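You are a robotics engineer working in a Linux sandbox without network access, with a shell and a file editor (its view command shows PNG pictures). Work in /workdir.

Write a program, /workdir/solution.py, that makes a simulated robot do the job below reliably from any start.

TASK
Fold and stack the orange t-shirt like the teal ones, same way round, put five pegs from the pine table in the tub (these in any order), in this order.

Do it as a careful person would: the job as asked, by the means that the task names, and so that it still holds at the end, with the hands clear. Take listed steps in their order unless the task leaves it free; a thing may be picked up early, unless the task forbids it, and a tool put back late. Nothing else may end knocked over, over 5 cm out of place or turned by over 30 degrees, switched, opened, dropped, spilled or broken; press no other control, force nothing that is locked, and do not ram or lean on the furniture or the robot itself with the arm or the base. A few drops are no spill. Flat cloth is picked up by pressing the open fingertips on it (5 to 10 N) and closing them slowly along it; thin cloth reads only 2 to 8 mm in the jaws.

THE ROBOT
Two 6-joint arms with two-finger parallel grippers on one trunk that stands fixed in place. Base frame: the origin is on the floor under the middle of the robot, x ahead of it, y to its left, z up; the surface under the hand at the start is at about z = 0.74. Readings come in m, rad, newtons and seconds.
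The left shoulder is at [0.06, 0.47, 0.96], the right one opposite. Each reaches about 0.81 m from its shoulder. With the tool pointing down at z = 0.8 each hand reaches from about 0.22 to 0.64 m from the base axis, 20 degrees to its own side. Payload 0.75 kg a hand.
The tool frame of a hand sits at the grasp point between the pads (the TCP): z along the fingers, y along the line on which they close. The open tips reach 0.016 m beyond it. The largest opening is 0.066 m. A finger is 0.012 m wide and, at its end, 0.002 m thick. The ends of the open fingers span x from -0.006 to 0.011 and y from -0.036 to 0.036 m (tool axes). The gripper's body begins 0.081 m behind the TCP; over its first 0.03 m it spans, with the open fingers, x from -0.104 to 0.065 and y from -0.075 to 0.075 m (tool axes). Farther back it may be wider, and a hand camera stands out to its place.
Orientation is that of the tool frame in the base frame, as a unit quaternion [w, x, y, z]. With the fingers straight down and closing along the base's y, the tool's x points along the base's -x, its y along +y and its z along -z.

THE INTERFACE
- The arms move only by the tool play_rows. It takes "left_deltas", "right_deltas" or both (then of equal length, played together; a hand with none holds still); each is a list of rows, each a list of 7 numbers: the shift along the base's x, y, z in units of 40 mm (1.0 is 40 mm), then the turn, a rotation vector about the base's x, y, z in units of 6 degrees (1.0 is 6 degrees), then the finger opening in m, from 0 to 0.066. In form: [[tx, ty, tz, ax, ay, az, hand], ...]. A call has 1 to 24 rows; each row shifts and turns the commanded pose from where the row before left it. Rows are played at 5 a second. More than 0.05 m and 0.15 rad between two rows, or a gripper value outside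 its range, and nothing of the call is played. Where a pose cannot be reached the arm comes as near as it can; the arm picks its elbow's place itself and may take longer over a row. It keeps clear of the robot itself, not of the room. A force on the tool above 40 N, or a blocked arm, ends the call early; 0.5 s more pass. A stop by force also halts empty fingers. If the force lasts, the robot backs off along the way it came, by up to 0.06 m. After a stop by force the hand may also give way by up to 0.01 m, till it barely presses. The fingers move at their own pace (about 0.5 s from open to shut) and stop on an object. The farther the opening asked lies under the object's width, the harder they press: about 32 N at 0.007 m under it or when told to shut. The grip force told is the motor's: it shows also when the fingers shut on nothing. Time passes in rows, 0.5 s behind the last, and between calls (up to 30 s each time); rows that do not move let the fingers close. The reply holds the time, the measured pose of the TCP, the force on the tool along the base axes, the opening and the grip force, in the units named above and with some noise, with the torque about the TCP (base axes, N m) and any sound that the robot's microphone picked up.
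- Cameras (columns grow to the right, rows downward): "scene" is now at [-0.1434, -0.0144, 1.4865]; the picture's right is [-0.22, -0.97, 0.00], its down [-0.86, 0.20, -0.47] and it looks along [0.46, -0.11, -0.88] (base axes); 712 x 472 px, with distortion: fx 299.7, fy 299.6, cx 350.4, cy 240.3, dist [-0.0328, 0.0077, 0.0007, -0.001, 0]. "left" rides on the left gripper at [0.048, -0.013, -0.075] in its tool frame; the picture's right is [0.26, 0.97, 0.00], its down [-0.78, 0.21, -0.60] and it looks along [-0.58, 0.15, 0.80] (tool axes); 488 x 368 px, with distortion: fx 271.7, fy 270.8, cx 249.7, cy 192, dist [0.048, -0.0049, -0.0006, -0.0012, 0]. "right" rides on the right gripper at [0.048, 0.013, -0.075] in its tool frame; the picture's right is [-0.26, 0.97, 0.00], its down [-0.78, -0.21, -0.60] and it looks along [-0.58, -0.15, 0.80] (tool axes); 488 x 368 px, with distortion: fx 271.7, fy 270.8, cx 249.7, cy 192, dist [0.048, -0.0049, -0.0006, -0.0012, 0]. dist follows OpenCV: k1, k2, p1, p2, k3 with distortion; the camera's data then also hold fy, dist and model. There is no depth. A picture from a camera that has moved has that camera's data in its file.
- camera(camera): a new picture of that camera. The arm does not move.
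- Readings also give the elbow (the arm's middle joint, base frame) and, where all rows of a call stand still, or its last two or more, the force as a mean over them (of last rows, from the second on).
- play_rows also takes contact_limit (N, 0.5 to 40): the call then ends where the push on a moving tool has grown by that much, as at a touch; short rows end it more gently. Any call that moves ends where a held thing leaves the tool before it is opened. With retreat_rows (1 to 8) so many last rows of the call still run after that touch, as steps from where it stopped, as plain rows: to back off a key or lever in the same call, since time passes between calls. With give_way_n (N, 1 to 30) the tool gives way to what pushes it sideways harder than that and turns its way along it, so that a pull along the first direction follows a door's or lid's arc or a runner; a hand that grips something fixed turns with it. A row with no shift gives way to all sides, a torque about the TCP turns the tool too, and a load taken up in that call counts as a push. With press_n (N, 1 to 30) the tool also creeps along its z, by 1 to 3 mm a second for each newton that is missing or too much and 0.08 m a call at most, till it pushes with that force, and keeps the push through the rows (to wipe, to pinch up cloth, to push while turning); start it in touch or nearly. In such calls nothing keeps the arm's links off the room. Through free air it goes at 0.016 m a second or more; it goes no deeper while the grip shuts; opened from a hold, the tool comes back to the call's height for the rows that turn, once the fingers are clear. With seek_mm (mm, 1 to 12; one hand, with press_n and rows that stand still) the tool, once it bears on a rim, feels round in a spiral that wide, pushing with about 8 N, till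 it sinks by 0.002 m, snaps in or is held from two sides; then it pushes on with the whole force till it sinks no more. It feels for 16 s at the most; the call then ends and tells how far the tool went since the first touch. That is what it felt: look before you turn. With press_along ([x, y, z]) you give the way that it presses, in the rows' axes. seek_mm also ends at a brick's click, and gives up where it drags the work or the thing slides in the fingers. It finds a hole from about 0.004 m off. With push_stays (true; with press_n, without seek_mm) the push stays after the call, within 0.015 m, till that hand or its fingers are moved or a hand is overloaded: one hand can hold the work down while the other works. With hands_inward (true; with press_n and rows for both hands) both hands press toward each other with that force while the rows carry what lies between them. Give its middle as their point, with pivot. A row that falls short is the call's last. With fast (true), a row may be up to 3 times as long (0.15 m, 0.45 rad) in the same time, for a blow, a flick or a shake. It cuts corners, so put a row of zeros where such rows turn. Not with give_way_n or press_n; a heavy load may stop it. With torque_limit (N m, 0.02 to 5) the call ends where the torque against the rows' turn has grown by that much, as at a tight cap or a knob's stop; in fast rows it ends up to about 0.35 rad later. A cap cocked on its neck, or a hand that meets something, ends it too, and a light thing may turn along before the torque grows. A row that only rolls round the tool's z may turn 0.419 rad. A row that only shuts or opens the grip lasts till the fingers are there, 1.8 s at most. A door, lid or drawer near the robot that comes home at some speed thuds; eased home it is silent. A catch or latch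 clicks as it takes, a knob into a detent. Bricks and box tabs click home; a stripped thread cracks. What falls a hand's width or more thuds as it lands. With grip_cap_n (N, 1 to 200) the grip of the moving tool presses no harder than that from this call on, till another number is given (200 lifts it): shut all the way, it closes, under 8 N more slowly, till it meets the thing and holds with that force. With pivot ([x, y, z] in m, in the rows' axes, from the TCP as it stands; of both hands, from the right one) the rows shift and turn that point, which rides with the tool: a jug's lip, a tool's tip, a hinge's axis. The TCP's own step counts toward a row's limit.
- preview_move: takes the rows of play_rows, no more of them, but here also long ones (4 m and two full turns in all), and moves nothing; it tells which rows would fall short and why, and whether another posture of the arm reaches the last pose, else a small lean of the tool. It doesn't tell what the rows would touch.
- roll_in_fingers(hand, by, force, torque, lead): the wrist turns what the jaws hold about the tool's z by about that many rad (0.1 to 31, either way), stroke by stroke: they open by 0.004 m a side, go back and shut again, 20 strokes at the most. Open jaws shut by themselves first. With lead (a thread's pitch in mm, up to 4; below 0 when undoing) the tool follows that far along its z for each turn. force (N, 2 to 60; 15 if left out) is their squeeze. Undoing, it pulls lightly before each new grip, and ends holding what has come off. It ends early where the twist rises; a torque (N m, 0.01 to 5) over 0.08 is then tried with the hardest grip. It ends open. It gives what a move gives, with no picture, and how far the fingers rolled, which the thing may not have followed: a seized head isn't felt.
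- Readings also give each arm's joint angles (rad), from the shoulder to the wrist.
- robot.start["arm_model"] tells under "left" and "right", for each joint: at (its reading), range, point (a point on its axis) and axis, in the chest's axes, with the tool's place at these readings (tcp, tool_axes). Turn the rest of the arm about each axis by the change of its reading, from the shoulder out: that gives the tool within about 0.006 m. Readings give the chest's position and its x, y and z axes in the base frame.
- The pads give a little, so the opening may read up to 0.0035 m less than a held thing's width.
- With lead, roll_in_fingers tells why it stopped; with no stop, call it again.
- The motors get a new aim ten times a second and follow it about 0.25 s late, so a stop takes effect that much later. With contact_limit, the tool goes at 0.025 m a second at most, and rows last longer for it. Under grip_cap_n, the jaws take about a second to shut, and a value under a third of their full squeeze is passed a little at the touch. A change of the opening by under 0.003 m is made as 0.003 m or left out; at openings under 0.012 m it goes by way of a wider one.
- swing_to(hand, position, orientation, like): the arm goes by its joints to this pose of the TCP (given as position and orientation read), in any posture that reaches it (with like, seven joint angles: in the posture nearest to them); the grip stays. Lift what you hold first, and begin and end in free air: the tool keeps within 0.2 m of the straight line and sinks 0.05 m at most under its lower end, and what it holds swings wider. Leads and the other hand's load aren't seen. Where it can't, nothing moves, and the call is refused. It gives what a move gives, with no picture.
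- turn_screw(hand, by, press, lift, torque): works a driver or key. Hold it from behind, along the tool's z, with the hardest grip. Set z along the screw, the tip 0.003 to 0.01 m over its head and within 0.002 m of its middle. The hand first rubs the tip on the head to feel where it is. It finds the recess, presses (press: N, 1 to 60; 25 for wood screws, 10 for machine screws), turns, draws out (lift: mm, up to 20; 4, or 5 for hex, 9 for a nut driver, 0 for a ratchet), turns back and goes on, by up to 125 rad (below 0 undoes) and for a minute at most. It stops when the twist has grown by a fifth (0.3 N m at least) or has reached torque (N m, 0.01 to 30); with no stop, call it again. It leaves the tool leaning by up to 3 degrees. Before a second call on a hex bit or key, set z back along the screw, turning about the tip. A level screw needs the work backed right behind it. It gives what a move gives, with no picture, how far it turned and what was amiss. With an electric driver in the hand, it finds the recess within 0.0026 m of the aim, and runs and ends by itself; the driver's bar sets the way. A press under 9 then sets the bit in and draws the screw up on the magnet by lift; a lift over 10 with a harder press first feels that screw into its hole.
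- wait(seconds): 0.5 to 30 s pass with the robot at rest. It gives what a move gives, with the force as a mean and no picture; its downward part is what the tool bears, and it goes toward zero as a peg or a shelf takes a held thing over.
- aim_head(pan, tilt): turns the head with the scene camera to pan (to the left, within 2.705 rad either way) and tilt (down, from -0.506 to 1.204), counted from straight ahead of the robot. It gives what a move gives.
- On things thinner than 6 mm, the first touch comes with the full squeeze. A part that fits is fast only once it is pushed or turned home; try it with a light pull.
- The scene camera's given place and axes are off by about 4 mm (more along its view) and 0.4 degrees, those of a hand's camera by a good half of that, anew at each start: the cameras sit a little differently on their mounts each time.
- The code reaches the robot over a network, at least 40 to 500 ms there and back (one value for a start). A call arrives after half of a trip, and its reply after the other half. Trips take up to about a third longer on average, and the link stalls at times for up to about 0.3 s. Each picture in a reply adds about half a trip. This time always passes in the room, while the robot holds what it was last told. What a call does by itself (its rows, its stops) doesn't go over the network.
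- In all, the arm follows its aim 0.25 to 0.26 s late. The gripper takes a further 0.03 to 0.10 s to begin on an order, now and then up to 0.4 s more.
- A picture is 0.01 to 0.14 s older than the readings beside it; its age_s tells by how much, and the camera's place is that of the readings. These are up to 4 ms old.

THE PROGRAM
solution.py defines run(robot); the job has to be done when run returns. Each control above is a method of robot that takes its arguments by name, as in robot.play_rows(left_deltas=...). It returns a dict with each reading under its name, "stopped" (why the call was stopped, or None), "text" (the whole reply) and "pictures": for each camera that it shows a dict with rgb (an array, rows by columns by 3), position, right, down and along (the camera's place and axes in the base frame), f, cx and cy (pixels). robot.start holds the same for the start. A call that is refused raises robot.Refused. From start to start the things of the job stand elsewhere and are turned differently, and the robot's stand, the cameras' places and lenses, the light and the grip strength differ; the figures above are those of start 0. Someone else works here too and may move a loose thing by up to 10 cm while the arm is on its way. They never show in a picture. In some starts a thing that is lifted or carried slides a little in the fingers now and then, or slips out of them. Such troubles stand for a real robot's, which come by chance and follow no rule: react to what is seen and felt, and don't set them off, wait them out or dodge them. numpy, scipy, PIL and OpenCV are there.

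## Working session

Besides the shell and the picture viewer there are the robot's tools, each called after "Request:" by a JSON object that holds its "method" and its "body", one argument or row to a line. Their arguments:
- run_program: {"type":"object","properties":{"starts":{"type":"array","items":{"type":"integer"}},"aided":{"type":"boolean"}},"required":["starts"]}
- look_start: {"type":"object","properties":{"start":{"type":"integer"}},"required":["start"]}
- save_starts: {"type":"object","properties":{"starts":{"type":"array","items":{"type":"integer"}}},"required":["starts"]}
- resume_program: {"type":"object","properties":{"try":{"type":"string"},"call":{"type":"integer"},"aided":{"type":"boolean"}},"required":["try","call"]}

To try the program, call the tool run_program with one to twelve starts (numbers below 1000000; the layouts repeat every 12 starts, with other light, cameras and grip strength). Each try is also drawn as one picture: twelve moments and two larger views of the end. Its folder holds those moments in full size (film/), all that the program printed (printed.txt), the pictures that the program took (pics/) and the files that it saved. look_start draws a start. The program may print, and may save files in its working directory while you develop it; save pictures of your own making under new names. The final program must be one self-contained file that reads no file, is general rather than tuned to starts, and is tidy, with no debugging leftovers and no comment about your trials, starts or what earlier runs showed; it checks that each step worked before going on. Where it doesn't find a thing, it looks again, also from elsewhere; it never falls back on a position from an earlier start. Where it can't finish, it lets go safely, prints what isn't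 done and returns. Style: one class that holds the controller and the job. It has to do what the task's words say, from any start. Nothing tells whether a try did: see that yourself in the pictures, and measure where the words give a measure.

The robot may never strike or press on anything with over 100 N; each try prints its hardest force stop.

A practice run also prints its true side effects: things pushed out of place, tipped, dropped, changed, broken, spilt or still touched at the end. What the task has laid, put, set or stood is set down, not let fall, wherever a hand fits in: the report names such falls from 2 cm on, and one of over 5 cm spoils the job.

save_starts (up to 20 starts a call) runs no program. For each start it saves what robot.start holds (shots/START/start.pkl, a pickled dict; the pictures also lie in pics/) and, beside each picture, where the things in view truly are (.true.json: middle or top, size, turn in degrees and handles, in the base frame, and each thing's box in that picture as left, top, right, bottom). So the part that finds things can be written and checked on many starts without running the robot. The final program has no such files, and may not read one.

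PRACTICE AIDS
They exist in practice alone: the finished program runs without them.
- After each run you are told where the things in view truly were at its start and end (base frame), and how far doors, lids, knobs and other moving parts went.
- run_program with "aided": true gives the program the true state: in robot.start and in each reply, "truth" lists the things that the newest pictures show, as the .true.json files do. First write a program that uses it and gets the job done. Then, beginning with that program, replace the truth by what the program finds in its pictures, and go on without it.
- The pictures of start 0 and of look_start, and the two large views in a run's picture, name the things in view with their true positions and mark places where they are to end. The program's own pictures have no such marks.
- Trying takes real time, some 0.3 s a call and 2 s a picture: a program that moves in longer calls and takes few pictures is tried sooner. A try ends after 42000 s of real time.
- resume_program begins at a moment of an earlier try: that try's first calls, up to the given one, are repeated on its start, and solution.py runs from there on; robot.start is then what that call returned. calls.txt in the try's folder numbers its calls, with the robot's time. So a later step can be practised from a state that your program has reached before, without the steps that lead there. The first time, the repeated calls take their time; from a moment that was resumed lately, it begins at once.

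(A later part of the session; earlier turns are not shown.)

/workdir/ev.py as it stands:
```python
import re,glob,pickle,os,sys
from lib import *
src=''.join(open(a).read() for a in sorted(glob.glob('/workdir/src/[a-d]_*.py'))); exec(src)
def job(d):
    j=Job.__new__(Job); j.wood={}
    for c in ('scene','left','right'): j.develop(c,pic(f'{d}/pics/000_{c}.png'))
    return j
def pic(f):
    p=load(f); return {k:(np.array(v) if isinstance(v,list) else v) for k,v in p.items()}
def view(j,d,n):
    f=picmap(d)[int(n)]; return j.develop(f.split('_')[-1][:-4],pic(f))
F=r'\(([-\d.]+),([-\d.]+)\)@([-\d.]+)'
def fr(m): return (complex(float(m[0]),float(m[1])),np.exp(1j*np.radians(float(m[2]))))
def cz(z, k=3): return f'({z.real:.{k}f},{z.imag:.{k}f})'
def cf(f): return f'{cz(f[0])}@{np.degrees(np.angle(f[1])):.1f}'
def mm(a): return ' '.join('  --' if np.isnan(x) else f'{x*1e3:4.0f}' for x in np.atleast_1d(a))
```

```bash
cd /workdir && cat src/c_pegs.py src/z_dev.py src/v20.py mk.py post.sh
```

```text
    # ------------------------------------------------------------------ the pegs

    def find_pegs(self, view, tub, centre=0.52 + 0.1j, half_x=0.36, half_y=0.75, pitch=0.002):
        """The frames of the pegs outside the tub that the picture shows around a place, the nearest first."""
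        points = self.grid(centre, half_x, half_y, pitch)
        mask = (self.mask(view, 'blue', points, PEG_HEIGHT * 0.6) > 0).astype(np.uint8)
        mask = cv2.morphologyEx(mask, cv2.MORPH_CLOSE, np.ones((int(0.006 / pitch),) * 2))
        count, labels = cv2.connectedComponents(mask)
        pegs = []
        for blob in (points[labels == k] for k in range(1, count)):
            at = local(tub, blob.mean())
            if not 0.0004 < len(blob) * pitch ** 2 < 0.007 or max(abs(at.real), abs(at.imag)) < 0.065:
                continue
            direction = np.sqrt(unit(((blob - blob.mean()) ** 2).sum()))
            low, high = np.percentile(local((blob.mean(), direction), blob).real, [1, 99])
            if high - low > 0.4 * PEG_LENGTH:
                pegs.append((blob.mean() + direction * (low + high) / 2, direction))
        return sorted(pegs, key=lambda peg: abs(peg[0] - centre))

    def find_tub(self, view):
        points = self.grid(0.5 + 0.2j, 0.36, 0.5, 0.005)
        mask = self.mask(view, 'white', points, TUB_HEIGHT / 2)
        mask[self.mask(view, 'blue', points, TUB_HEIGHT / 2) > 0] = 0.5
        frame, cover = self.search(mask, points, 1.15 * TUB, np.radians(np.arange(0, 90, 10)), 6)
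        frame, _, match = self.fit(view, 'white', frame, TUB, (0.0, TUB_HEIGHT))
        self.note(f'scene tub {frame[0]:.3f} {cover:.2f} {match:.2f}')
        return frame if match > 0.55 else None

    def holds_peg(self):
        return self.command['left'][2] == 0 and 0.005 < self.opening('left') < 0.03

    def take_peg(self, peg, tub):
        """Picks up the peg at or near this frame with the left hand and lifts it. False if it didn't."""
        def over(height, opening):
            facing = peg[1] * np.sign(dot(peg[1], peg[0] - SHOULDER['left']))
            clear_of_trunk = np.interp(peg[0].real, [0.2, 0.25], [-0.35, 0]) + 0j
            return xyz(peg[0], height), tool(facing, self.lean_for('left', peg[0], (-0.015, 0.06), clear_of_trunk)), opening

        self.go('left', self.lifted('left', 0.12), over(0.12, OPEN), step=0.045)
        for _ in range(4):
            self.go('left', over(0.075, OPEN), over(0.05, OPEN))
            seen = self.find_pegs(self.photo('left'), tub, peg[0], 0.15, 0.15, 0.001)
            self.note(f'peg {len(seen)} {seen and np.round((seen[0][0] - peg[0]) * 1000)}')
            if not seen:
                return False
            moved, peg = abs(seen[0][0] - peg[0]), seen[0]
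            if moved < 0.022:
                break
        tilt, outward = abs(over(0, 0)[1].apply([0, 1, 0])[2]), unit(peg[0] - SHOULDER['left'])
        if tilt > 0.4:
            self.slide('left', peg[0] + 0.028 * outward, SHOULDER['left'] + 0.62 * outward, outward, 0.03, 0.004, 0)
            return False
        opening = 0.05 - 0.02 * tilt
        self.go('left', over(0.055, opening), over(0.028, opening))
        tip, rotation, _ = over(0.004 + tilt * opening / 2, opening)
        self.go('left', (tip + self.lag('left') * [0.4, 0.4, 1], rotation, opening), step=0.015)
        self.go('left', *[self.shifted('left', up=-tilt * opening / 4, opening=0)] * 3)
        gripped = self.holds_peg()
        self.go('left', self.shifted('left', opening=0 if gripped else opening))
        self.go('left', self.shifted('left', up=0.03), self.lifted('left', 0.09))
        return gripped and self.holds_peg()

    def set_peg(self, centre, outward, facing, count, spare):
        """Lowers the peg into its place in the tub till it touches or the fingers are at the rim, and lets go."""
        slot, height = ((0.028, 0.014), (0.006, 0.014), (-0.012, 0.02), (0.022, 0.028), (0.0, 0.028))[count]
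        point = centre + outward * slot
        lean = self.lean_for('left', point, (0.0, 0.09), 0.25 * outward * (slot > 0.01))
        rotation, tilt = tool(facing, lean), dot(lean, outward)
        room = TUB_SIDE / 2 + slot - 0.012 * np.cos(tilt)
        height = max(height, TUB_HEIGHT - room / np.tan(tilt + FINGER_WEDGE) + 0.012 * np.sin(tilt) + spare)
        if not self.go('left', *[(xyz(point, h), rotation, 0) for h in (0.095, 0.065)]):
            return False
        for h in (height + 0.015, height):
            push = self.state['left_contact_force'][2]
            self.go('left', (xyz(point, h) + self.lag('left') * [0.5, 0.5, 1], rotation, 0), step=0.02)
            if self.state['stopped'] or self.state['left_contact_force'][2] > max(push, 4) + 3:
                break
        self.go('left', self.shifted('left', opening=self.opening('left') + 0.008))
        self.go('left', self.shifted('left', 0.008 * unit(point - SHOULDER['left']), 0.085), step=0.025)
        return True

    def store_peg(self, tub, count, spare):
        """Sets the held peg into the tub beside or on those that are there. False if it didn't."""
        for attempt in range(3):
            outward = tub[1] * 1j ** round(np.angle((tub[0] - SHOULDER['left']) / tub[1]) / (np.pi / 2))
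            facing = max(1j * outward, -1j * outward, key=lambda way: dot(way, tub[0] - SHOULDER['left']))
            self.go('left', self.aim('left', tub[0] + 0.055 * facing - 0.02 * outward, 0.105, facing, 0, 0.25 * outward), step=0.045)
            if not self.holds_peg():
                return False
            offset, seen = self.offset(self.photo('left'), 'white', *border(place((tub[0], facing), TUB[:4]), 0.005), (0.0, TUB_HEIGHT), 0.035)
            ahead = (dot(seen, facing) > 0.7).sum()
            self.note(f'tub {np.round(offset * 1000)} {ahead} {len(seen) - ahead}')
            sure = min(ahead, len(seen) - ahead) >= 5
            if (sure or attempt) and self.set_peg(tub[0] + offset * sure, outward, facing, count, spare):
                return True
            self.go('left', self.lifted('left', 0.1), self.aim('left', 0.3 + 0.5j, 0.1, 1, 0), step=0.045)
            tub = self.find_tub(self.photo('scene')) or tub
        raise RuntimeError('a peg could not be set into the tub')

    def pegs(self):
        count, left, home = 0, None, None
        for _ in range(14):
            view, tub = self.locate('the tub', 'left', self.find_tub)
            loose, home = self.find_pegs(view, tub), home or tub[0]
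            spare = self.V['th'] + np.clip(abs(tub[0] - home) - 0.003, 0, 0.012)
            if left is not None and len(loose) > left:
                count -= any(abs(peg[0] - tub[0]) < 0.15 for peg in loose)
            if count == 5:
                return
            loose = loose or self.locate('one more peg', 'left', self.find_pegs, tub)[1]
            stored = self.take_peg(min(loose, key=lambda peg: abs(peg[0] - SHOULDER['left'])), tub) and self.store_peg(tub, count, spare)
            count, left = count + stored, len(loose) - 1 if stored else None
        raise RuntimeError(f'only {count} pegs are in the tub')

    # ------------------------------------------------------------------ the job

    def put_down(self):
        """Lowers whatever the hands still hold and lets go of it."""
        for hand in HANDS:
            if self.command[hand][2] == 0:
                self.go(hand, self.shifted(hand, up=TABLE + 0.015 - self.command[hand][0][2]), step=0.01, contact_limit=10)
                self.let_go(hand)

    def run(self):
        for name, step in (('folding and stacking the shirt', self.shirt), ('putting five pegs in the tub', self.pegs)):
            try:
                step()
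            except (RuntimeError, self.robot.Refused) as trouble:
                print(f'Not done: {name}; {trouble}.')
                self.put_down()
        self.park(*HANDS)


import time
LOG = open('log.txt', 'w')
def say(*a): print(*a, file=LOG, flush=True)
def cz(z, k=3): return f'({z.real:.{k}f},{z.imag:.{k}f})'
def cf(f): return f'{cz(f[0])}@{np.degrees(np.angle(f[1])):.1f}'
class Budget(BaseException): pass
class Spy:
    def __init__(s, robot): s.robot, s.start, s.Refused, s.n, s.truth, s.t0 = robot, robot.start, robot.Refused, 0, {}, time.time()
    def __getattr__(s, name):
        def call(*a, **k):
            if name != 'preview_move': s.n += 1
            if s.n > 480 or time.time() - s.t0 > 4500: raise Budget()
            r = getattr(s.robot, name)(*a, **k)
            for t in r.get('truth') or []:
                s.truth[t['name'] + ('2' if t['name'].startswith('folded') and t['centre'][2] > 0.76 else '')] = t
            return r
        return call
class Dev(Job):
    V = {}; count = 0
    def again(s):
        s.adrift = set(HANDS); s.check_stack(s.stack((0.06 - 0.2j, 1 + 0j)))
    def park(s, *hands):
        a = s.adrift & set(hands); super().park(*hands)
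        for h in a: say('   SWING', h, np.round(s.lag(h) * 1e3), s.state[h + '_joint angles'], s.state['stopped'])
    def move(s, paths, step=0.04, **o):
        import sys
        ok = super().move(paths, step, **o); f = sys._getframe(1)
        while f.f_code.co_name in ('go', 'carry', '<lambda>'): f = f.f_back
        for h in paths:
            r = s.state; z = s.measured(h)[1].apply([0, 0, 1])
            say(f"{f.f_code.co_name:9.9s} #{s.robot.n} t={r['time_s']:.0f}/{time.time()-s.robot.t0:.0f} {h[0]} tip={np.round(s.measured(h)[0]-[0,0,TABLE],3).tolist()} lag={np.round(s.lag(h)*1e3).astype(int).tolist()} L={np.degrees(np.arccos(min(1, -z[2]))):.0f} F={np.round(r[h+'_contact_force']).astype(int).tolist()} o={r[h+'_opening']*1e3:.1f} g={r[h+'_gripper_force']:.0f} {r['stopped'] or ''}".replace(', ', ','))
        for l in s.state['text'].split('\n') if paths else ():
            if 'short' in l or 'sound' in l or 'heard' in l: say('   !!', l[:200])
        return ok
    def offset(s, view, name, points, normals, *a, **k):
        e, seen = super().offset(view, name, points, normals, *a, **k); N = np.c_[seen.real, seen.imag]
        say('   PEEK', f'#{s.robot.n}', view['camera'], name, len(points), np.round(np.linalg.eigvalsh(N.T @ N)).astype(int).tolist(), cz(e * 1e3, 1)); return e, seen
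    def find(s, view, name, *a, **k):
        r = super().find(view, name, *a, **k)
        say('   FIND', f'#{s.robot.n}', view['camera'], name, *((cf(r[0]), 'mid', cz(place(r[0], MIDDLE)), np.round(r[1] * 1e3).tolist()) if r else ['None']), s.q); return r
    def note(s, tag, frame=None, *more):
        if tag.startswith('find'): s.q = tag[5:]; return
        if tag == 'carry':
            say('   SNAP carry', s.robot.n); frame = s.pile; s.count += 1
            if s.count == s.V.get('quit'): raise Budget()
        if tag == 'laid': say('   SNAP laid', s.robot.n + 1, cf(frame)); s.photo('scene')
        if frame is None: say('   NOTE', f'#{s.robot.n}', tag); return
        if tag == 'goal': say('   GOAL', cf(more[0])); return
        if tag == 'top': say('   SNAP', tag, s.robot.n, cf(frame), 'drift', cz(more[0] * 1e3, 0))
        t = s.robot.truth.get('orange t-shirt')
        uv = lambda p: cz(local(frame, complex(*p[:2])))[:-1] + f',{p[2]-TABLE:.3f})'
        if t: say('   SHIRT', tag, 'own', *map(uv, t['own_corners']), 'neck', uv(t['neck']), f"top {t['top_z']-TABLE:.3f} mid", uv(t['centre']))
        if tag in ('end', 'packet') and t: say('   CORNERS', tag, *map(uv, t['corners']))
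        if tag == 'carry':
            for k, t in s.robot.truth.items():
                if k.startswith('folded') and k.endswith('2'): say('   TEAL', uv(t['centre']), 'hand', uv(s.measured('right')[0]))
        if tag == 'end':
            for k, t in s.robot.truth.items():
                if k.startswith('folded'): say('   PILE', uv(t['centre']), round(t['yaw'] + 90 - np.degrees(np.angle(frame[1])), 1))
            s.find_packet(s.watch('right', place(frame, MIDDLE), PILE_TOP, 0.38, frame[1]), frame, PILE_TOP)
        if tag in ('strip', 'packet'):
            s.watch('right', place(frame, MIDDLE if tag == 'packet' else 0.21), 0.01, 0.46 if tag == 'strip' else 0.36, frame[1])
            say('   SNAP', tag, s.robot.n, cf(frame))
        if tag == 'strip': s.park('right')
        if tag == 'packet':
            s.pile = pile = more[0]; s.find_pile(s.watch('right', place(pile, MIDDLE), PILE_TOP, 0.38, pile[1]), pile)
def run(robot):
    n = START.get(tuple(robot.start['right_position']))
    job = Dev(Spy(robot)); job.V = variant(n); say(n, job.V); job.V = {**BASE, **job.V}
    try: getattr(job, job.V.get('only', 'run'))()
    except Budget: say('BUDGET')
BASE = {'w': 0.036, 'in': 0.0, **dict(line=(0.095, 0.1), du=0.016, H=(0.055, 0.06), bow=(0, -0.012), end=(0.027, 0.028), lean=0.61, ro=0.012, sweep=0.04, sdir=0.3,
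        hw=0.05, hL=0.035, hu=0.012, collar=0.49, hx=0.2, top=0.228, tl=0.84, ue=0.35, x0=0.243, comp=1, hs=0.04, hv=-0.004,
        R=0.08, trail=0.124, straight=0.22, reach=0.68, uh=0.098, eu=0.005, th=0.004, a0=0.18, K=(1.0, 1.5))}
def variant(n):
    k = (n or 0) % 12; V = dict(only='shirt')
    if k % 2: V.update(hs=0)
    return V
import sys,glob,pickle,os
c='dev/starts.pkl'
S=pickle.load(open(c,'rb')) if os.path.exists(c) else {}
for f in glob.glob('shots/*/start.pkl'):
    n=int(f.split('/')[1])
    if n not in S.values(): S[tuple(pickle.load(open(f,'rb'))['right_position'])]=n
pickle.dump(S,open(c,'wb'))
parts=sorted(glob.glob('src/[a-d]_*.py'))+['src/z_dev.py','src/'+sys.argv[1]]
open('solution.py','w').write(''.join(open(a).read() for a in parts)+f'\nSTART={S!r}\n')
compile(open('solution.py').read(),'s','exec')
#!/bin/bash
P=${1:-$(ls runs | tail -1 | cut -c1-3)}; echo $P $(date)
python3 rep.py $P end | cut -d'|' -f1
for d in runs/${P}_*; do echo ${d#*start} $(grep -hE "route|trailing|steer" $d/log.txt | cut -d' ' -f6- | sed -E 's/ across.*//; s/route //; s/ length.*//') $(grep -h "Not done\|slipped" $d/printed.txt); done
rm -f /tmp/e.png; RES=0.0014 python3 sn.py /tmp/e.png $P all end 6
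```

```bash
cd /workdir && cat > src/v21.py <<'E'
BASE = {'w': 0.036, 'in': 0.0, **dict(line=(0.095, 0.1), du=0.016, H=(0.055, 0.06), bow=(0, -0.012), end=(0.027, 0.028), lean=0.61, ro=0.012, sweep=0.04, sdir=0.3,
        hw=0.05, hL=0.035, hu=0.012, collar=0.49, hx=0.2, top=0.228, tl=0.84, ue=0.35, x0=0.243, comp=1, hs=0, hv=0.003,
        R=0.08, trail=0.124, straight=0.22, reach=0.68, uh=0.098, eu=0.005, th=0.004, a0=0.18, K=(1.0, 1.5))}
def variant(n):
    k = (n or 0) % 12; V = dict()
    if k % 2: V.update(hv=0.009)
    return V
E
python3 mk.py v21.py && python3 dry.py 0 | tail -5; cat rep.py hem.py sn.py
```

```text
0 rows 1244
# compact report of a run's logs: rep.py prefix what
import re,glob,sys,numpy as np
P=lambda l:[np.array(eval(x)) for x in re.findall(r'\([-\d.]+,[-\d.]+,[-\d.]+\)',l)]
i=lambda *a:','.join(f'{x*1e3:.0f}' for x in a)
for d in sorted(glob.glob(f'runs/{sys.argv[1]}_start*'),key=lambda s:int(s.split('start')[1])):
    L=open(d+'/log.txt').read().split('\n'); n=d.split('start')[1]; g=lambda k:[l for l in L if k in l]; out=[]
    try:
      if sys.argv[2]=='end':
        c=np.array(P(g('CORNERS end')[-1])); pl=max(g('PILE'),key=lambda l:P(l)[0][2]); p=P(pl)[0]; s=g('SHIRT end')[-1]; o=P(s)
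        z=(c[:,0]-p[0]+1j*(c[:,1]-p[1]))*np.exp(-1j*np.radians(float(pl.split()[-1]))); u=np.sort(z.real); v=np.sort(z.imag)
        near,far=z[np.argsort(z.real)[:2]],z[np.argsort(z.real)[2:]]
        out=[f'pile {i(p[0]-.3375,p[1])} {pl.split()[-1]}','edges near/far/r/l',i(u[:2].mean()+.1145,u[2:].mean()-.1,v[:2].mean()+.0945,v[2:].mean()-.0945),f'rot {np.degrees(np.angle(far.mean()-near.mean())):.0f}','size',i(u[2:].mean()-u[:2].mean(),v[2:].mean()-v[:2].mean()),'top',i(float(s.split('top ')[1].split()[0])-.042),'hem-neck',i(o[0][0]-o[4][0],o[1][0]-o[4][0]),'neck v',i(o[4][1]-p[1]),'|',g('scene orange')[-1].split(')')[-1]]
      if sys.argv[2]=='grip':
        cur={'l':None,'r':None}
        for l in L:
            m=re.match(r'(\w+) +#(\d+) t=\S+ (\w) .* o=([\d.]+) g=([-\d.]+)',l)
            if not m: continue
            f,_,h,o,gf=m.groups()
            if 'peg' in f: break
            if float(o)<9.9 and (cur[h] or f=='pinch'):
                if cur[h] is None: cur[h]=[h]; out.append(cur[h])
                if f=='pinch': cur[h].append(f'{o}/{gf}')
            else: cur[h]=None
        out=[c[0]+'>'.join(c[1:]) for c in out]
      if sys.argv[2]=='top':
        s=g('SHIRT strip')[-1]; t=g('SHIRT top')[-1]; k=g('SHIRT packet')[-1]; a,b,c=P(s),P(t),P(k)
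        out=['true',i(*(b[4]-a[4])[:2]),'seen',g('SNAP top')[-1].split('drift')[1],re.findall(r'\[.*\]',[l for l in g('PEEK') if 'scene' in l][0])[0],'neck',i(*a[4][:2]),'| hem-neck',i(*(c[0]-c[4])[:2]),i(*(c[1]-c[4])[:2]),'neck',i(*c[4][:2]),'corners',*[i(*x[:2]) for x in P(g('CORNERS packet')[-1])]]
      if sys.argv[2]=='side':
        for k,l in enumerate(L):
            if 'SHIRT laid' in l: out.append('| z'+re.findall(r'tip=\[.*?,.*?,(.*?)\]',L[k+1])[0][3:]+'/'+re.findall(r'tip=\[.*?,.*?,(.*?)\]',L[k+2])[0][3:]+' o'+re.findall(r' o=([\d.]+)',L[k+2])[0])
            if 'SHIRT side' in l or 'SHIRT slid' in l:
                f=[x for x in L[k-2:k] if 'FIND' in x][-1]; o=P(l); out+=[l.split()[1][:2],re.findall(r'\[.*\]',f)[0].replace('.0','').replace(' ',''),'hem',i(o[0][1],o[1][1]),'cuff',i(o[3][1],o[2][1]),'neck',i(*o[4][:2])]
    except Exception as e: out.append(repr(e))
    print(n,*out)
from ev import *
P=lambda l:[np.array(eval(x)) for x in re.findall(r'\([-\d.]+,[-\d.]+,[-\d.]+\)',l)]
R=[]
for d in sorted(sum((glob.glob(f'runs/{p}_*') for p in sys.argv[1:]),[]),key=lambda s:(s[:8],int(s.split('start')[1]))):
    L=open(d+'/log.txt').read().split('\n'); g=lambda k:[l for l in L if k in l]
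    if not g('CORNERS end') or not g('SHIRT strip'): continue
    C=lambda p:p[0]+1j*p[1]; row=[]
    s=P(g('SHIRT strip')[-1]); row+=[-s[0][1],-s[1][1]]
    for tag,sg in (('packet',-1),('end',1)):
        c=np.array([C(p) for p in P(g('CORNERS '+tag)[-1])]); c=c[np.argsort(c.real)]; f=(c[2:].mean(),unit(c[2:].mean()-c[:2].mean())); o=P(g('SHIRT '+tag)[-1])
        if tag=='end':
            for l in (g('SHIRT carry')[0],g('SHIRT carry')[1],g('SHIRT carry')[3]):
                q=P(l); ff=(C(q[4]),unit(C(q[4])-C(q[5]))); row.append((local(ff,C(q[0]))+local(ff,C(q[1]))).imag/2)
        row+=[sg*local(f,C(o[k])).imag for k in (0,1,4)]
        if tag=='packet': row+=[o[0][0]-o[4][0],o[1][0]-o[4][0]]
    row+=[o[0][2]-.042,o[1][2]-.042]; R.append(row); print(d[5:8],d.split('start')[1],mm(row[:2]),'|',mm(row[2:7]),'|',mm(row[7:10]),'|',mm(row[10:]),re.sub(r"'only': 'shirt',? ?|'|\{|\}",'',L[0][3:]) if os.environ.get('V') else '')
print('       strip A,B | packet A,B,neck, uA,uB | mid flip,across,late | end A,B,neck,zA,zB'); R=np.array(R); print(mm(np.median(R,0))); print(mm(R.std(0))); print(np.round(np.corrcoef(R.T)[10],1))
# sn.py out prefix starts tags cols : rectified hand-camera views at SNAP strip/packet and the end (with the pile's outline)
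import sys,glob,re,os
from lib import *
out,pre,starts,tags,cols=sys.argv[1:6]; cols=int(cols); res=float(os.environ.get('RES',0.0013)); ims=[]
sts=starts.split(',') if starts!='all' else sorted((d.split('start')[1] for d in glob.glob(f'runs/{pre}_start*')),key=int)
for st in sts:
    d=f'runs/{pre}_start{st}'; L=open(d+'/log.txt').read()
    for tag in tags.split(','):
        F=r'\(([-\d.]+),([-\d.]+)\)@([-\d.]+)'
        u0,u1,vv=(-0.04,0.49,0.15) if tag=='strip' else (0.17,0.5,0.15)
        m=re.findall(rf'SNAP {tag} (\d+) '+F,L); z=0.752
        if tag=='end':
            a=re.findall(r'FIND #\d+ right teal '+F,L); b=re.findall(r'FIND #(\d+) right orange',L); z=0.795
            m=[(b[-1],*a[0])] if a and b else []
        if not m: ims.append(np.zeros((int((u1-u0)/res),int(2*vv/res),3),np.uint8)); continue
        n,x,y,a=m[-1]; a=np.radians(float(a)); p=load(picmap(d)[int(n)]); o=np.array([float(x),float(y)]); u=np.array([np.cos(a),np.sin(a)])
        im=ortho_frame(p,o,u,z,u0,u1,-vv,vv,res).astype(np.float32); im=np.clip(im*200/np.percentile(im[...,0],90),0,255).astype(np.uint8)
        if tag=='end':
            P=np.array([[0.223,.0945],[.433,.0945],[.452,.055],[.435,0],[.452,-.055],[.433,-.0945],[.223,-.0945]])
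            cv2.polylines(im,[np.round(np.c_[(vv-P[:,1])/res,(u1-P[:,0])/res]).astype(np.int32)],True,(0,255,255),1)
        cv2.putText(im,st,(3,14),0,0.5,(0,0,255),2); ims.append(im)
H=max(i.shape[0] for i in ims); W=max(i.shape[1] for i in ims)
ims=[np.pad(i,((0,H+2-i.shape[0]),(0,W+2-i.shape[1]),(0,0))) for i in ims]
while len(ims)%cols: ims.append(np.zeros_like(ims[0]))
save(out,np.vstack([np.hstack(ims[i:i+cols]) for i in range(0,len(ims),cols)]))
```

Request:
{"method": "run_program", "body": {
  "starts": [60,61,62,63,64,65,66,67,68,69,70,71],
  "aided": true
}}

```text
start 60: the program ran to its end; ended at 343 s after 209 calls; force stops 2, the hardest at 42 N; side effects: none; picture: runs/028_start60/film.png
truly, at the start (base frame, m): orange t-shirt middle [0.441, -0.264, 0.742], its own corners (two of the hem, then the upper outer ends) [[0.228, -0.454, 0.742], [0.193, -0.123, 0.742], [0.529, -0.001, 0.743], [0.582, -0.503, 0.743]], the middle of its top edge [0.643, -0.243, 0.742], 100% lying open; peg middle [0.304, 0.161, 0.748], turned 112.0 degrees; peg tub top [0.739, 0.26, 0.744], turned 75.0 degrees; peg middle [0.327, -0.059, 0.748], turned -169.0 degrees; peg middle [0.59, 0.117, 0.748], turned -60.0 degrees; peg middle [0.236, 0.002, 0.748], turned 89.0 degrees; peg middle [0.469, 0.12, 0.748], turned -23.0 degrees
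truly, at the end (base frame, m): orange t-shirt middle [0.349, -0.615, 0.794], its own corners (two of the hem, then the upper outer ends) [[0.454, -0.559, 0.789], [0.43, -0.696, 0.787], [0.399, -0.605, 0.787], [0.388, -0.666, 0.803]], the middle of its top edge [0.458, -0.614, 0.784], 28% lying open; peg middle [0.756, 0.236, 0.752], turned 73.0 degrees; peg tub top [0.711, 0.235, 0.744], turned 78.0 degrees; peg middle [0.714, 0.241, 0.752], turned 73.0 degrees; peg middle [0.698, 0.245, 0.752], turned -106.0 degrees; peg middle [0.732, 0.242, 0.752], turned 77.0 degrees; peg middle [0.713, 0.236, 0.768], turned -96.0 degrees; folded teal t-shirt middle [0.356, -0.615, 0.771], turned -90.0 degrees; folded teal t-shirt middle [0.355, -0.613, 0.75], turned -93.0 degrees

start 61: the program ran to its end; ended at 321 s after 211 calls; force stops 0; side effects: none; picture: runs/028_start61/film.png
truly, at the start (base frame, m): orange t-shirt middle [0.441, -0.264, 0.742], its own corners (two of the hem, then the upper outer ends) [[0.228, -0.454, 0.742], [0.193, -0.123, 0.742], [0.529, -0.001, 0.743], [0.582, -0.503, 0.743]], the middle of its top edge [0.643, -0.243, 0.742], 100% lying open; peg middle [0.417, 0.182, 0.748], turned -141.0 degrees; peg tub top [0.699, 0.211, 0.744], turned -175.0 degrees; peg middle [0.51, 0.152, 0.748], turned 153.0 degrees; peg middle [0.346, -0.03, 0.748], turned -105.0 degrees; peg middle [0.472, 0.042, 0.748], turned -131.0 degrees; peg middle [0.368, 0.058, 0.748], turned -47.0 degrees
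truly, at the end (base frame, m): orange t-shirt middle [0.357, -0.65, 0.794], its own corners (two of the hem, then the upper outer ends) [[0.446, -0.554, 0.796], [0.465, -0.721, 0.793], [0.389, -0.59, 0.795], [0.398, -0.687, 0.799]], the middle of its top edge [0.461, -0.627, 0.787], 28% lying open; peg middle [0.749, 0.22, 0.752], turned 87.0 degrees; peg tub top [0.705, 0.217, 0.744], turned -179.0 degrees; peg middle [0.73, 0.227, 0.752], turned -91.0 degrees; peg middle [0.698, 0.216, 0.752], turned 97.0 degrees; peg middle [0.748, 0.219, 0.768], turned -90.0 degrees; peg middle [0.715, 0.214, 0.763], turned -83.0 degrees; folded teal t-shirt middle [0.36, -0.651, 0.771], turned -80.0 degrees; folded teal t-shirt middle [0.36, -0.642, 0.75], turned -83.0 degrees

start 62: the program ran to its end; ended at 309 s after 213 calls; force stops 0; side effects: none; picture: runs/028_start62/film.png
truly, at the start (base frame, m): orange t-shirt middle [0.473, -0.122, 0.742], its own corners (two of the hem, then the upper outer ends) [[0.259, -0.31, 0.742], [0.226, 0.021, 0.742], [0.562, 0.141, 0.743], [0.612, -0.361, 0.743]], the middle of its top edge [0.675, -0.102, 0.742], 100% lying open; peg middle [0.372, 0.347, 0.748], turned 4.0 degrees; peg tub top [0.597, 0.313, 0.744], turned -99.0 degrees; peg middle [0.732, 0.304, 0.748], turned -12.0 degrees; peg middle [0.358, 0.184, 0.748], turned -87.0 degrees; peg middle [0.265, 0.137, 0.748], turned -62.0 degrees; peg middle [0.496, 0.165, 0.748], turned -126.0 degrees; tub middle [0.597, 0.313, 0.762], turned -99.0 degrees
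truly, at the end (base frame, m): orange t-shirt middle [0.37, -0.498, 0.794], its own corners (two of the hem, then the upper outer ends) [[0.465, -0.402, 0.795], [0.465, -0.576, 0.787], [0.381, -0.487, 0.787], [0.409, -0.53, 0.797]], the middle of its top edge [0.471, -0.467, 0.786], 30% lying open; peg middle [0.64, 0.314, 0.752], turned -96.0 degrees; peg tub top [0.596, 0.314, 0.744], turned -99.0 degrees; peg middle [0.593, 0.323, 0.752], turned -97.0 degrees; peg middle [0.576, 0.318, 0.752], turned -97.0 degrees; peg middle [0.612, 0.317, 0.752], turned -100.0 degrees; peg middle [0.593, 0.324, 0.769], turned -97.0 degrees; folded teal t-shirt middle [0.373, -0.502, 0.771], turned -86.0 degrees; folded teal t-shirt middle [0.374, -0.497, 0.75], turned -89.0 degrees

start 63: the program ran to its end; ended at 389 s after 239 calls; force stops 0; side effects: none; picture: runs/028_start63/film.png
truly, at the start (base frame, m): orange t-shirt middle [0.506, -0.167, 0.742], its own corners (two of the hem, then the upper outer ends) [[0.296, -0.361, 0.742], [0.256, -0.03, 0.742], [0.59, 0.097, 0.743], [0.65, -0.404, 0.743]], the middle of its top edge [0.707, -0.143, 0.742], 100% lying open; peg middle [0.361, 0.118, 0.748], turned 0.0 degrees; peg tub top [0.693, 0.413, 0.744], turned 105.0 degrees; peg middle [0.285, 0.066, 0.748], turned -93.0 degrees; peg middle [0.308, 0.221, 0.748], turned 75.0 degrees; peg middle [0.645, 0.145, 0.748], turned -155.0 degrees; peg middle [0.531, 0.215, 0.748], turned -158.0 degrees; tub middle [0.693, 0.413, 0.762], turned 105.0 degrees
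truly, at the end (base frame, m): orange t-shirt middle [0.472, -0.539, 0.796], its own corners (two of the hem, then the upper outer ends) [[0.559, -0.534, 0.791], [0.515, -0.632, 0.79], [0.538, -0.527, 0.805], [0.495, -0.577, 0.795]], the middle of its top edge [0.581, -0.567, 0.789], 27% lying open; peg middle [0.731, 0.422, 0.752], turned 96.0 degrees; peg tub top [0.694, 0.414, 0.744], turned 105.0 degrees; peg middle [0.692, 0.42, 0.752], turned -73.0 degrees; peg middle [0.675, 0.416, 0.752], turned -72.0 degrees; peg middle [0.708, 0.43, 0.752], turned 104.0 degrees; peg middle [0.694, 0.423, 0.77], turned 106.0 degrees; folded teal t-shirt middle [0.492, -0.535, 0.771], turned -99.0 degrees; folded teal t-shirt middle [0.49, -0.536, 0.75], turned -102.0 degrees

start 64: the program ran to its end; ended at 279 s after 198 calls; force stops 0; side effects: none; picture: runs/028_start64/film.png
truly, at the start (base frame, m): orange t-shirt middle [0.441, -0.065, 0.742], its own corners (two of the hem, then the upper outer ends) [[0.228, -0.254, 0.742], [0.193, 0.077, 0.742], [0.529, 0.199, 0.743], [0.582, -0.304, 0.743]], the middle of its top edge [0.643, -0.043, 0.742], 100% lying open; peg middle [0.445, 0.352, 0.748], turned -130.0 degrees; peg tub top [0.696, 0.247, 0.744], turned -69.0 degrees; peg middle [0.225, 0.296, 0.748], turned -3.0 degrees; peg middle [0.305, 0.368, 0.748], turned 87.0 degrees; peg middle [0.444, 0.209, 0.748], turned 23.0 degrees; peg middle [0.63, 0.395, 0.748], turned 106.0 degrees; folded teal t-shirt middle [0.336, -0.394, 0.771], turned -93.0 degrees
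truly, at the end (base frame, m): orange t-shirt middle [0.329, -0.386, 0.796], its own corners (two of the hem, then the upper outer ends) [[0.422, -0.343, 0.789], [0.422, -0.457, 0.787], [0.375, -0.358, 0.801], [0.376, -0.426, 0.8]], the middle of its top edge [0.441, -0.37, 0.783], 28% lying open; peg middle [0.708, 0.266, 0.752], turned -71.0 degrees; peg tub top [0.672, 0.262, 0.744], turned -66.0 degrees; peg middle [0.687, 0.263, 0.752], turned 107.0 degrees; peg middle [0.66, 0.266, 0.752], turned 114.0 degrees; peg middle [0.697, 0.274, 0.768], turned -81.0 degrees; peg middle [0.665, 0.26, 0.768], turned 114.0 degrees; folded teal t-shirt middle [0.336, -0.394, 0.771], turned -93.0 degrees; folded teal t-shirt middle [0.334, -0.393, 0.75], turned -95.0 degrees

start 65: the program ran to its end; ended at 362 s after 202 calls; force stops 0; side effects: none; picture: runs/028_start65/film.png
truly, at the start (base frame, m): orange t-shirt middle [0.43, -0.168, 0.742], its own corners (two of the hem, then the upper outer ends) [[0.209, -0.348, 0.742], [0.189, -0.016, 0.742], [0.529, 0.091, 0.743], [0.56, -0.412, 0.743]], the middle of its top edge [0.632, -0.155, 0.742], 100% lying open; peg middle [0.568, 0.142, 0.748], turned 24.0 degrees; peg tub top [0.572, 0.384, 0.744], turned 38.0 degrees; peg middle [0.341, 0.242, 0.748], turned -97.0 degrees; peg middle [0.289, 0.104, 0.748], turned -61.0 degrees; peg middle [0.696, 0.165, 0.748], turned 57.0 degrees; peg middle [0.255, 0.244, 0.748], turned 159.0 degrees; tub middle [0.572, 0.384, 0.762], turned 38.0 degrees
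truly, at the end (base frame, m): orange t-shirt middle [0.355, -0.512, 0.793], its own corners (two of the hem, then the upper outer ends) [[0.436, -0.424, 0.778], [0.453, -0.564, 0.796], [0.396, -0.472, 0.788], [0.408, -0.551, 0.797]], the middle of its top edge [0.471, -0.508, 0.783], 29% lying open; peg middle [0.596, 0.351, 0.752], turned 39.0 degrees; peg tub top [0.572, 0.383, 0.744], turned 38.0 degrees; peg middle [0.566, 0.382, 0.752], turned -136.0 degrees; peg middle [0.552, 0.397, 0.752], turned 45.0 degrees; peg middle [0.576, 0.369, 0.752], turned 40.0 degrees; peg middle [0.567, 0.385, 0.77], turned 43.0 degrees; folded teal t-shirt middle [0.368, -0.522, 0.771], turned -94.0 degrees; folded teal t-shirt middle [0.367, -0.523, 0.75], turned -96.0 degrees; tub middle [0.572, 0.383, 0.762], turned 38.0 degrees

start 66: the program ran to its end; ended at 278 s after 186 calls; force stops 0; side effects: none; picture: runs/028_start66/film.png
truly, at the start (base frame, m): orange t-shirt middle [0.47, -0.166, 0.742], its own corners (two of the hem, then the upper outer ends) [[0.266, -0.365, 0.742], [0.216, -0.036, 0.742], [0.545, 0.1, 0.742], [0.621, -0.398, 0.743]], the middle of its top edge [0.671, -0.136, 0.742], 100% lying open; peg middle [0.348, 0.16, 0.748], turned 10.0 degrees; peg tub top [0.754, 0.379, 0.744], turned -99.0 degrees; peg middle [0.421, 0.223, 0.748], turned 171.0 degrees; peg middle [0.351, 0.246, 0.748], turned -96.0 degrees; peg middle [0.622, 0.283, 0.748], turned 161.0 degrees; peg middle [0.461, 0.148, 0.748], turned -155.0 degrees
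truly, at the end (base frame, m): orange t-shirt middle [0.315, -0.492, 0.794], its own corners (two of the hem, then the upper outer ends) [[0.375, -0.426, 0.788], [0.416, -0.564, 0.79], [0.346, -0.446, 0.801], [0.377, -0.535, 0.791]], the middle of its top edge [0.437, -0.48, 0.783], 29% lying open; peg middle [0.789, 0.36, 0.752], turned 75.0 degrees; peg tub top [0.748, 0.379, 0.744], turned -100.0 degrees; peg middle [0.756, 0.371, 0.752], turned 82.0 degrees; peg middle [0.732, 0.369, 0.752], turned -98.0 degrees; peg middle [0.774, 0.362, 0.763], turned -108.0 degrees; peg middle [0.745, 0.367, 0.768], turned -104.0 degrees; folded teal t-shirt middle [0.333, -0.502, 0.771], turned -89.0 degrees; folded teal t-shirt middle [0.332, -0.498, 0.75], turned -91.0 degrees

start 67: the program ran to its end; ended at 314 s after 198 calls; force stops 0; side effects: none; picture: runs/028_start67/film.png
truly, at the start (base frame, m): orange t-shirt middle [0.456, -0.265, 0.742], its own corners (two of the hem, then the upper outer ends) [[0.253, -0.466, 0.742], [0.201, -0.137, 0.742], [0.53, 0.002, 0.743], [0.609, -0.497, 0.743]], the middle of its top edge [0.656, -0.234, 0.742], 100% lying open; peg middle [0.279, -0.047, 0.748], turned 59.0 degrees; peg tub top [0.727, 0.302, 0.744], turned -100.0 degrees; peg middle [0.403, 0.048, 0.748], turned -93.0 degrees; peg middle [0.268, 0.188, 0.748], turned -10.0 degrees; peg middle [0.536, 0.031, 0.748], turned -4.0 degrees; peg middle [0.574, 0.121, 0.748], turned 94.0 degrees
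truly, at the end (base frame, m): orange t-shirt middle [0.351, -0.633, 0.792], its own corners (two of the hem, then the upper outer ends) [[0.444, -0.548, 0.756], [0.43, -0.718, 0.79], [0.394, -0.586, 0.787], [0.387, -0.671, 0.79]], the middle of its top edge [0.467, -0.65, 0.783], 30% lying open; peg middle [0.734, 0.301, 0.752], turned -121.0 degrees; peg tub top [0.708, 0.307, 0.744], turned -99.0 degrees; peg middle [0.713, 0.316, 0.752], turned -107.0 degrees; peg middle [0.693, 0.315, 0.752], turned 81.0 degrees; peg middle [0.722, 0.305, 0.768], turned 85.0 degrees; peg middle [0.699, 0.311, 0.768], turned -96.0 degrees; folded teal t-shirt middle [0.367, -0.649, 0.771], turned -97.0 degrees; folded teal t-shirt middle [0.365, -0.651, 0.75], turned -99.0 degrees
truly, parts that move: top dark chest of drawers dark drawer slides from 0 (shut) to 313 (open) mm: 0 at the start, 0 to 0 on the way, 0 at the end

start 68: the program ran to its end; ended at 323 s after 219 calls; force stops 0; side effects: none; picture: runs/028_start68/film.png
truly, at the start (base frame, m): orange t-shirt middle [0.441, -0.265, 0.742], its own corners (two of the hem, then the upper outer ends) [[0.228, -0.454, 0.742], [0.193, -0.123, 0.742], [0.529, -0.001, 0.743], [0.582, -0.504, 0.743]], the middle of its top edge [0.643, -0.243, 0.742], 100% lying open; peg middle [0.479, 0.058, 0.748], turned 35.0 degrees; peg tub top [0.687, 0.298, 0.744], turned 105.0 degrees; peg middle [0.379, 0.184, 0.748], turned -112.0 degrees; peg middle [0.361, 0.087, 0.748], turned -169.0 degrees; peg middle [0.577, 0.062, 0.748], turned 154.0 degrees; peg middle [0.347, 0.01, 0.748], turned 170.0 degrees; tub middle [0.687, 0.298, 0.762], turned 105.0 degrees
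truly, at the end (base frame, m): orange t-shirt middle [0.348, -0.632, 0.796], its own corners (two of the hem, then the upper outer ends) [[0.412, -0.517, 0.793], [0.446, -0.666, 0.791], [0.376, -0.587, 0.788], [0.394, -0.665, 0.799]], the middle of its top edge [0.456, -0.612, 0.783], 27% lying open; peg tub top [0.678, 0.298, 0.744], turned 107.0 degrees; peg middle [0.691, 0.299, 0.752], turned 106.0 degrees; peg middle [0.652, 0.297, 0.752], turned 92.0 degrees; peg middle [0.699, 0.311, 0.768], turned -70.0 degrees; peg middle [0.668, 0.299, 0.752], turned 97.0 degrees; folded teal t-shirt middle [0.36, -0.629, 0.771], turned -72.0 degrees; folded teal t-shirt middle [0.358, -0.623, 0.75], turned -74.0 degrees

start 69: the program ran to its end; ended at 312 s after 205 calls; force stops 0; side effects: none; picture: runs/028_start69/film.png
truly, at the start (base frame, m): orange t-shirt middle [0.441, -0.064, 0.742], its own corners (two of the hem, then the upper outer ends) [[0.228, -0.254, 0.742], [0.193, 0.077, 0.742], [0.529, 0.199, 0.743], [0.582, -0.303, 0.743]], the middle of its top edge [0.643, -0.043, 0.742], 100% lying open; peg middle [0.477, 0.252, 0.748], turned -14.0 degrees; peg tub top [0.485, 0.381, 0.744], turned 180.0 degrees; peg middle [0.682, 0.378, 0.748], turned 17.0 degrees; peg middle [0.317, 0.33, 0.748], turned 176.0 degrees; peg middle [0.281, 0.264, 0.748], turned -143.0 degrees; peg middle [0.63, 0.251, 0.748], turned 26.0 degrees; tub middle [0.485, 0.381, 0.762], turned 180.0 degrees
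truly, at the end (base frame, m): orange t-shirt middle [0.396, -0.44, 0.795], its own corners (two of the hem, then the upper outer ends) [[0.482, -0.39, 0.798], [0.499, -0.491, 0.796], [0.438, -0.403, 0.799], [0.445, -0.459, 0.793]], the middle of its top edge [0.501, -0.398, 0.783], 29% lying open; peg middle [0.528, 0.393, 0.752], turned 86.0 degrees; peg tub top [0.485, 0.382, 0.744], turned 180.0 degrees; peg middle [0.478, 0.388, 0.752], turned 87.0 degrees; peg middle [0.461, 0.388, 0.752], turned -90.0 degrees; peg middle [0.5, 0.39, 0.752], turned -89.0 degrees; peg middle [0.481, 0.388, 0.768], turned -86.0 degrees; folded teal t-shirt middle [0.408, -0.443, 0.771], turned -78.0 degrees; folded teal t-shirt middle [0.408, -0.433, 0.75], turned -81.0 degrees; tub middle [0.485, 0.382, 0.762], turned 180.0 degrees

start 70: the program ran to its end; ended at 330 s after 215 calls; force stops 0; side effects: none; picture: runs/028_start70/film.png
truly, at the start (base frame, m): orange t-shirt middle [0.488, -0.175, 0.742], its own corners (two of the hem, then the upper outer ends) [[0.275, -0.364, 0.742], [0.24, -0.033, 0.742], [0.576, 0.088, 0.743], [0.628, -0.414, 0.743]], the middle of its top edge [0.69, -0.153, 0.742], 100% lying open; peg middle [0.234, 0.299, 0.748], turned -171.0 degrees; peg tub top [0.745, 0.326, 0.744], turned 103.0 degrees; peg middle [0.57, 0.427, 0.748], turned 174.0 degrees; peg middle [0.42, 0.201, 0.748], turned -153.0 degrees; peg middle [0.536, 0.246, 0.748], turned -16.0 degrees; peg middle [0.606, 0.146, 0.748], turned -41.0 degrees
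truly, at the end (base frame, m): orange t-shirt middle [0.354, -0.558, 0.794], its own corners (two of the hem, then the upper outer ends) [[0.45, -0.461, 0.786], [0.444, -0.625, 0.789], [0.4, -0.513, 0.787], [0.396, -0.586, 0.791]], the middle of its top edge [0.464, -0.543, 0.785], 29% lying open; peg middle [0.8, 0.346, 0.752], turned 98.0 degrees; peg tub top [0.758, 0.331, 0.744], turned 103.0 degrees; peg middle [0.77, 0.341, 0.752], turned 102.0 degrees; peg middle [0.737, 0.334, 0.752], turned 99.0 degrees; peg middle [0.784, 0.353, 0.763], turned -85.0 degrees; peg middle [0.755, 0.335, 0.763], turned -81.0 degrees; folded teal t-shirt middle [0.375, -0.564, 0.771], turned -87.0 degrees; folded teal t-shirt middle [0.375, -0.559, 0.75], turned -89.0 degrees
truly, parts that move: top dark chest of drawers dark drawer slides from 0 (shut) to 313 (open) mm: 0 at the start, 0 to 0 on the way, 0 at the end

start 71: the program ran to its end; ended at 365 s after 204 calls; force stops 0; side effects: none; picture: runs/028_start71/film.png
truly, at the start (base frame, m): orange t-shirt middle [0.491, -0.215, 0.742], its own corners (two of the hem, then the upper outer ends) [[0.278, -0.404, 0.742], [0.243, -0.073, 0.742], [0.579, 0.048, 0.743], [0.632, -0.454, 0.743]], the middle of its top edge [0.693, -0.193, 0.742], 100% lying open; peg middle [0.353, 0.138, 0.748], turned 177.0 degrees; peg tub top [0.721, 0.288, 0.744], turned -30.0 degrees; peg middle [0.286, 0.235, 0.748], turned -139.0 degrees; peg middle [0.578, 0.211, 0.748], turned -39.0 degrees; peg middle [0.542, 0.136, 0.748], turned 166.0 degrees; peg middle [0.299, 0.037, 0.748], turned 115.0 degrees
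truly, at the end (base frame, m): orange t-shirt middle [0.396, -0.585, 0.796], its own corners (two of the hem, then the upper outer ends) [[0.492, -0.507, 0.794], [0.487, -0.641, 0.794], [0.399, -0.571, 0.796], [0.436, -0.611, 0.793]], the middle of its top edge [0.497, -0.544, 0.792], 29% lying open; peg tub top [0.697, 0.297, 0.744], turned -32.0 degrees; peg middle [0.683, 0.297, 0.752], turned -106.0 degrees; peg middle [0.708, 0.283, 0.768], turned 56.0 degrees; peg middle [0.679, 0.29, 0.768], turned -120.0 degrees; folded teal t-shirt middle [0.41, -0.588, 0.771], turned -76.0 degrees; folded teal t-shirt middle [0.408, -0.579, 0.75], turned -78.0 degrees
```

```bash
cd /workdir && ./post.sh 028; python3 hem.py 028; cat runs/028_*/printed.txt | head
```

```text
028 Mon Jan 4 03:33:59 UTC 2027
60 pile 7,-10 1.4 edges near/far/r/l 12,-8,2,-10 rot -1 size 194,177 top 39 hem-neck -5,-26 neck v 3 
61 pile 13,2 2.1 edges near/far/r/l 19,3,-0,-5 rot 1 size 198,184 top 39 hem-neck -4,-9 neck v 10 
62 pile 6,3 2.1 edges near/far/r/l 16,-2,-2,-2 rot 2 size 197,189 top 34 hem-neck -4,-10 neck v 32 
63 pile -5,1 1.2 edges near/far/r/l 8,-18,-1,-20 rot -6 size 188,170 top 41 hem-neck -28,-54 neck v -16 
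64 pile 6,2 -0.1 edges near/far/r/l 15,-13,5,-1 rot 2 size 187,184 top 38 hem-neck -21,-15 neck v 30 
65 pile 6,0 0.7 edges near/far/r/l 5,-12,11,5 rot 8 size 198,183 top 43 hem-neck -41,-13 neck v 22 
66 pile -1,3 1.0 edges near/far/r/l 9,-13,18,10 rot 3 size 193,181 top 54 hem-neck -62,-21 neck v 22 
67 pile -2,-2 1.2 edges near/far/r/l 5,-8,17,11 rot 2 size 201,183 top 47 hem-neck -37,-27 neck v 14 
68 pile -3,3 1.4 edges near/far/r/l 10,-13,6,-10 rot -5 size 192,173 top 42 hem-neck -15,-25 neck v -11 
69 pile 10,-4 1.4 edges near/far/r/l 15,-3,20,4 rot 8 size 197,173 top 38 hem-neck -17,-19 neck v 27 
70 pile -1,-8 1.1 edges near/far/r/l -2,-25,6,8 rot 5 size 191,191 top 37 hem-neck -11,-22 neck v 18 
71 pile 5,1 1.3 edges near/far/r/l 11,-9,12,5 rot 0 size 195,182 top 38 hem-neck 3,-31 neck v 23 
60 straight 0.20 trailing -9.3 steer 0.002 trailing -9.4 steer -0.000
61 straight 0.21 trailing -13.9 steer -0.008 trailing -10.3 steer 0.012
62 straight 0.19 trailing -8.6 steer 0.004 trailing -7.1 steer 0.005
63 straight 0.06 trailing -21.5 steer -0.024 trailing -27.8 steer -0.020
64 straight 0.20 trailing -1.9 steer 0.018 trailing -5.4 steer -0.011
65 straight 0.19 trailing -6.1 steer 0.009 trailing -10.3 steer -0.014
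66 straight 0.22 trailing -3.5 steer 0.015 trailing -3.5 steer -0.000
67 straight 0.17 trailing -13.7 steer -0.007 trailing -15.4 steer -0.006
68 straight 0.22 trailing -16.6 steer -0.014 trailing -15.4 steer 0.004
69 straight 0.15 trailing -6.6 steer 0.008 trailing -2.8 steer 0.013
70 straight 0.19 trailing -12.4 steer -0.005 trailing -9.1 steer 0.011
71 straight 0.18 trailing -12.7 steer -0.005 trailing -9.4 steer 0.011
028 60   69  -59 |   62  -56   -5 -103  -89 |    0  -18  -21 |   61  -76    6    7    5 
028 61   64  -72 |   53  -83   -5  -91  -71 |    0   -6   -7 |   82  -86    8   14   11 
028 62   73  -76 |   56  -86    1 -105  -99 |  -11  -23  -23 |   92  -81   27   13    5 
028 63   71  -73 |   58  -79   -6 -111  -76 |   -7  -13  -17 |   30  -76    4    9    8 
028 64   45  -56 |   46  -60   -0  -99 -103 |   -7  -23  -21 |   51  -64   24    7    5 
028 65   68  -66 |   60  -60   -5  -93  -82 |    4    1    3 |   83  -57   -3   -4   14 
028 66   58  -62 |   41  -59    0  -51  -96 |    5   -0    1 |   58  -82   -0    6    8 
028 67   80  -43 |   64  -68   -0  -94  -87 |    3    0   -3 |   93  -77   -5  -26    8 
028 68   70  -70 |   67  -61    4  -91  -87 |   -0   -5   -8 |  100  -52   -1   11    9 
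028 69   74  -58 |   62  -62  -12 -108 -106 |    2  -18  -23 |   13  -88   -2   16   14 
028 70   76  -36 |   68  -45    0 -101 -100 |   18    4    1 |   83  -78   -0    4    7 
028 71   78  -76 |   71  -81    8 -106  -98 |  -16  -33  -36 |   50  -79   12   12   12 
       strip A,B | packet A,B,neck, uA,uB | mid flip,across,late | end A,B,neck,zA,zB
  70  -64   61  -61   -0 -100  -93    0  -10  -12   72  -78    2    8    8
   9   12    9   12    5   15   11    8   11   12   26   11   10   11    3
[ 0.2  0.1  0.2  0.   0.5  0.2  0.3  0.2  0.5  0.5  1.   0.4 -0.  -0.4
 -0.2]
```

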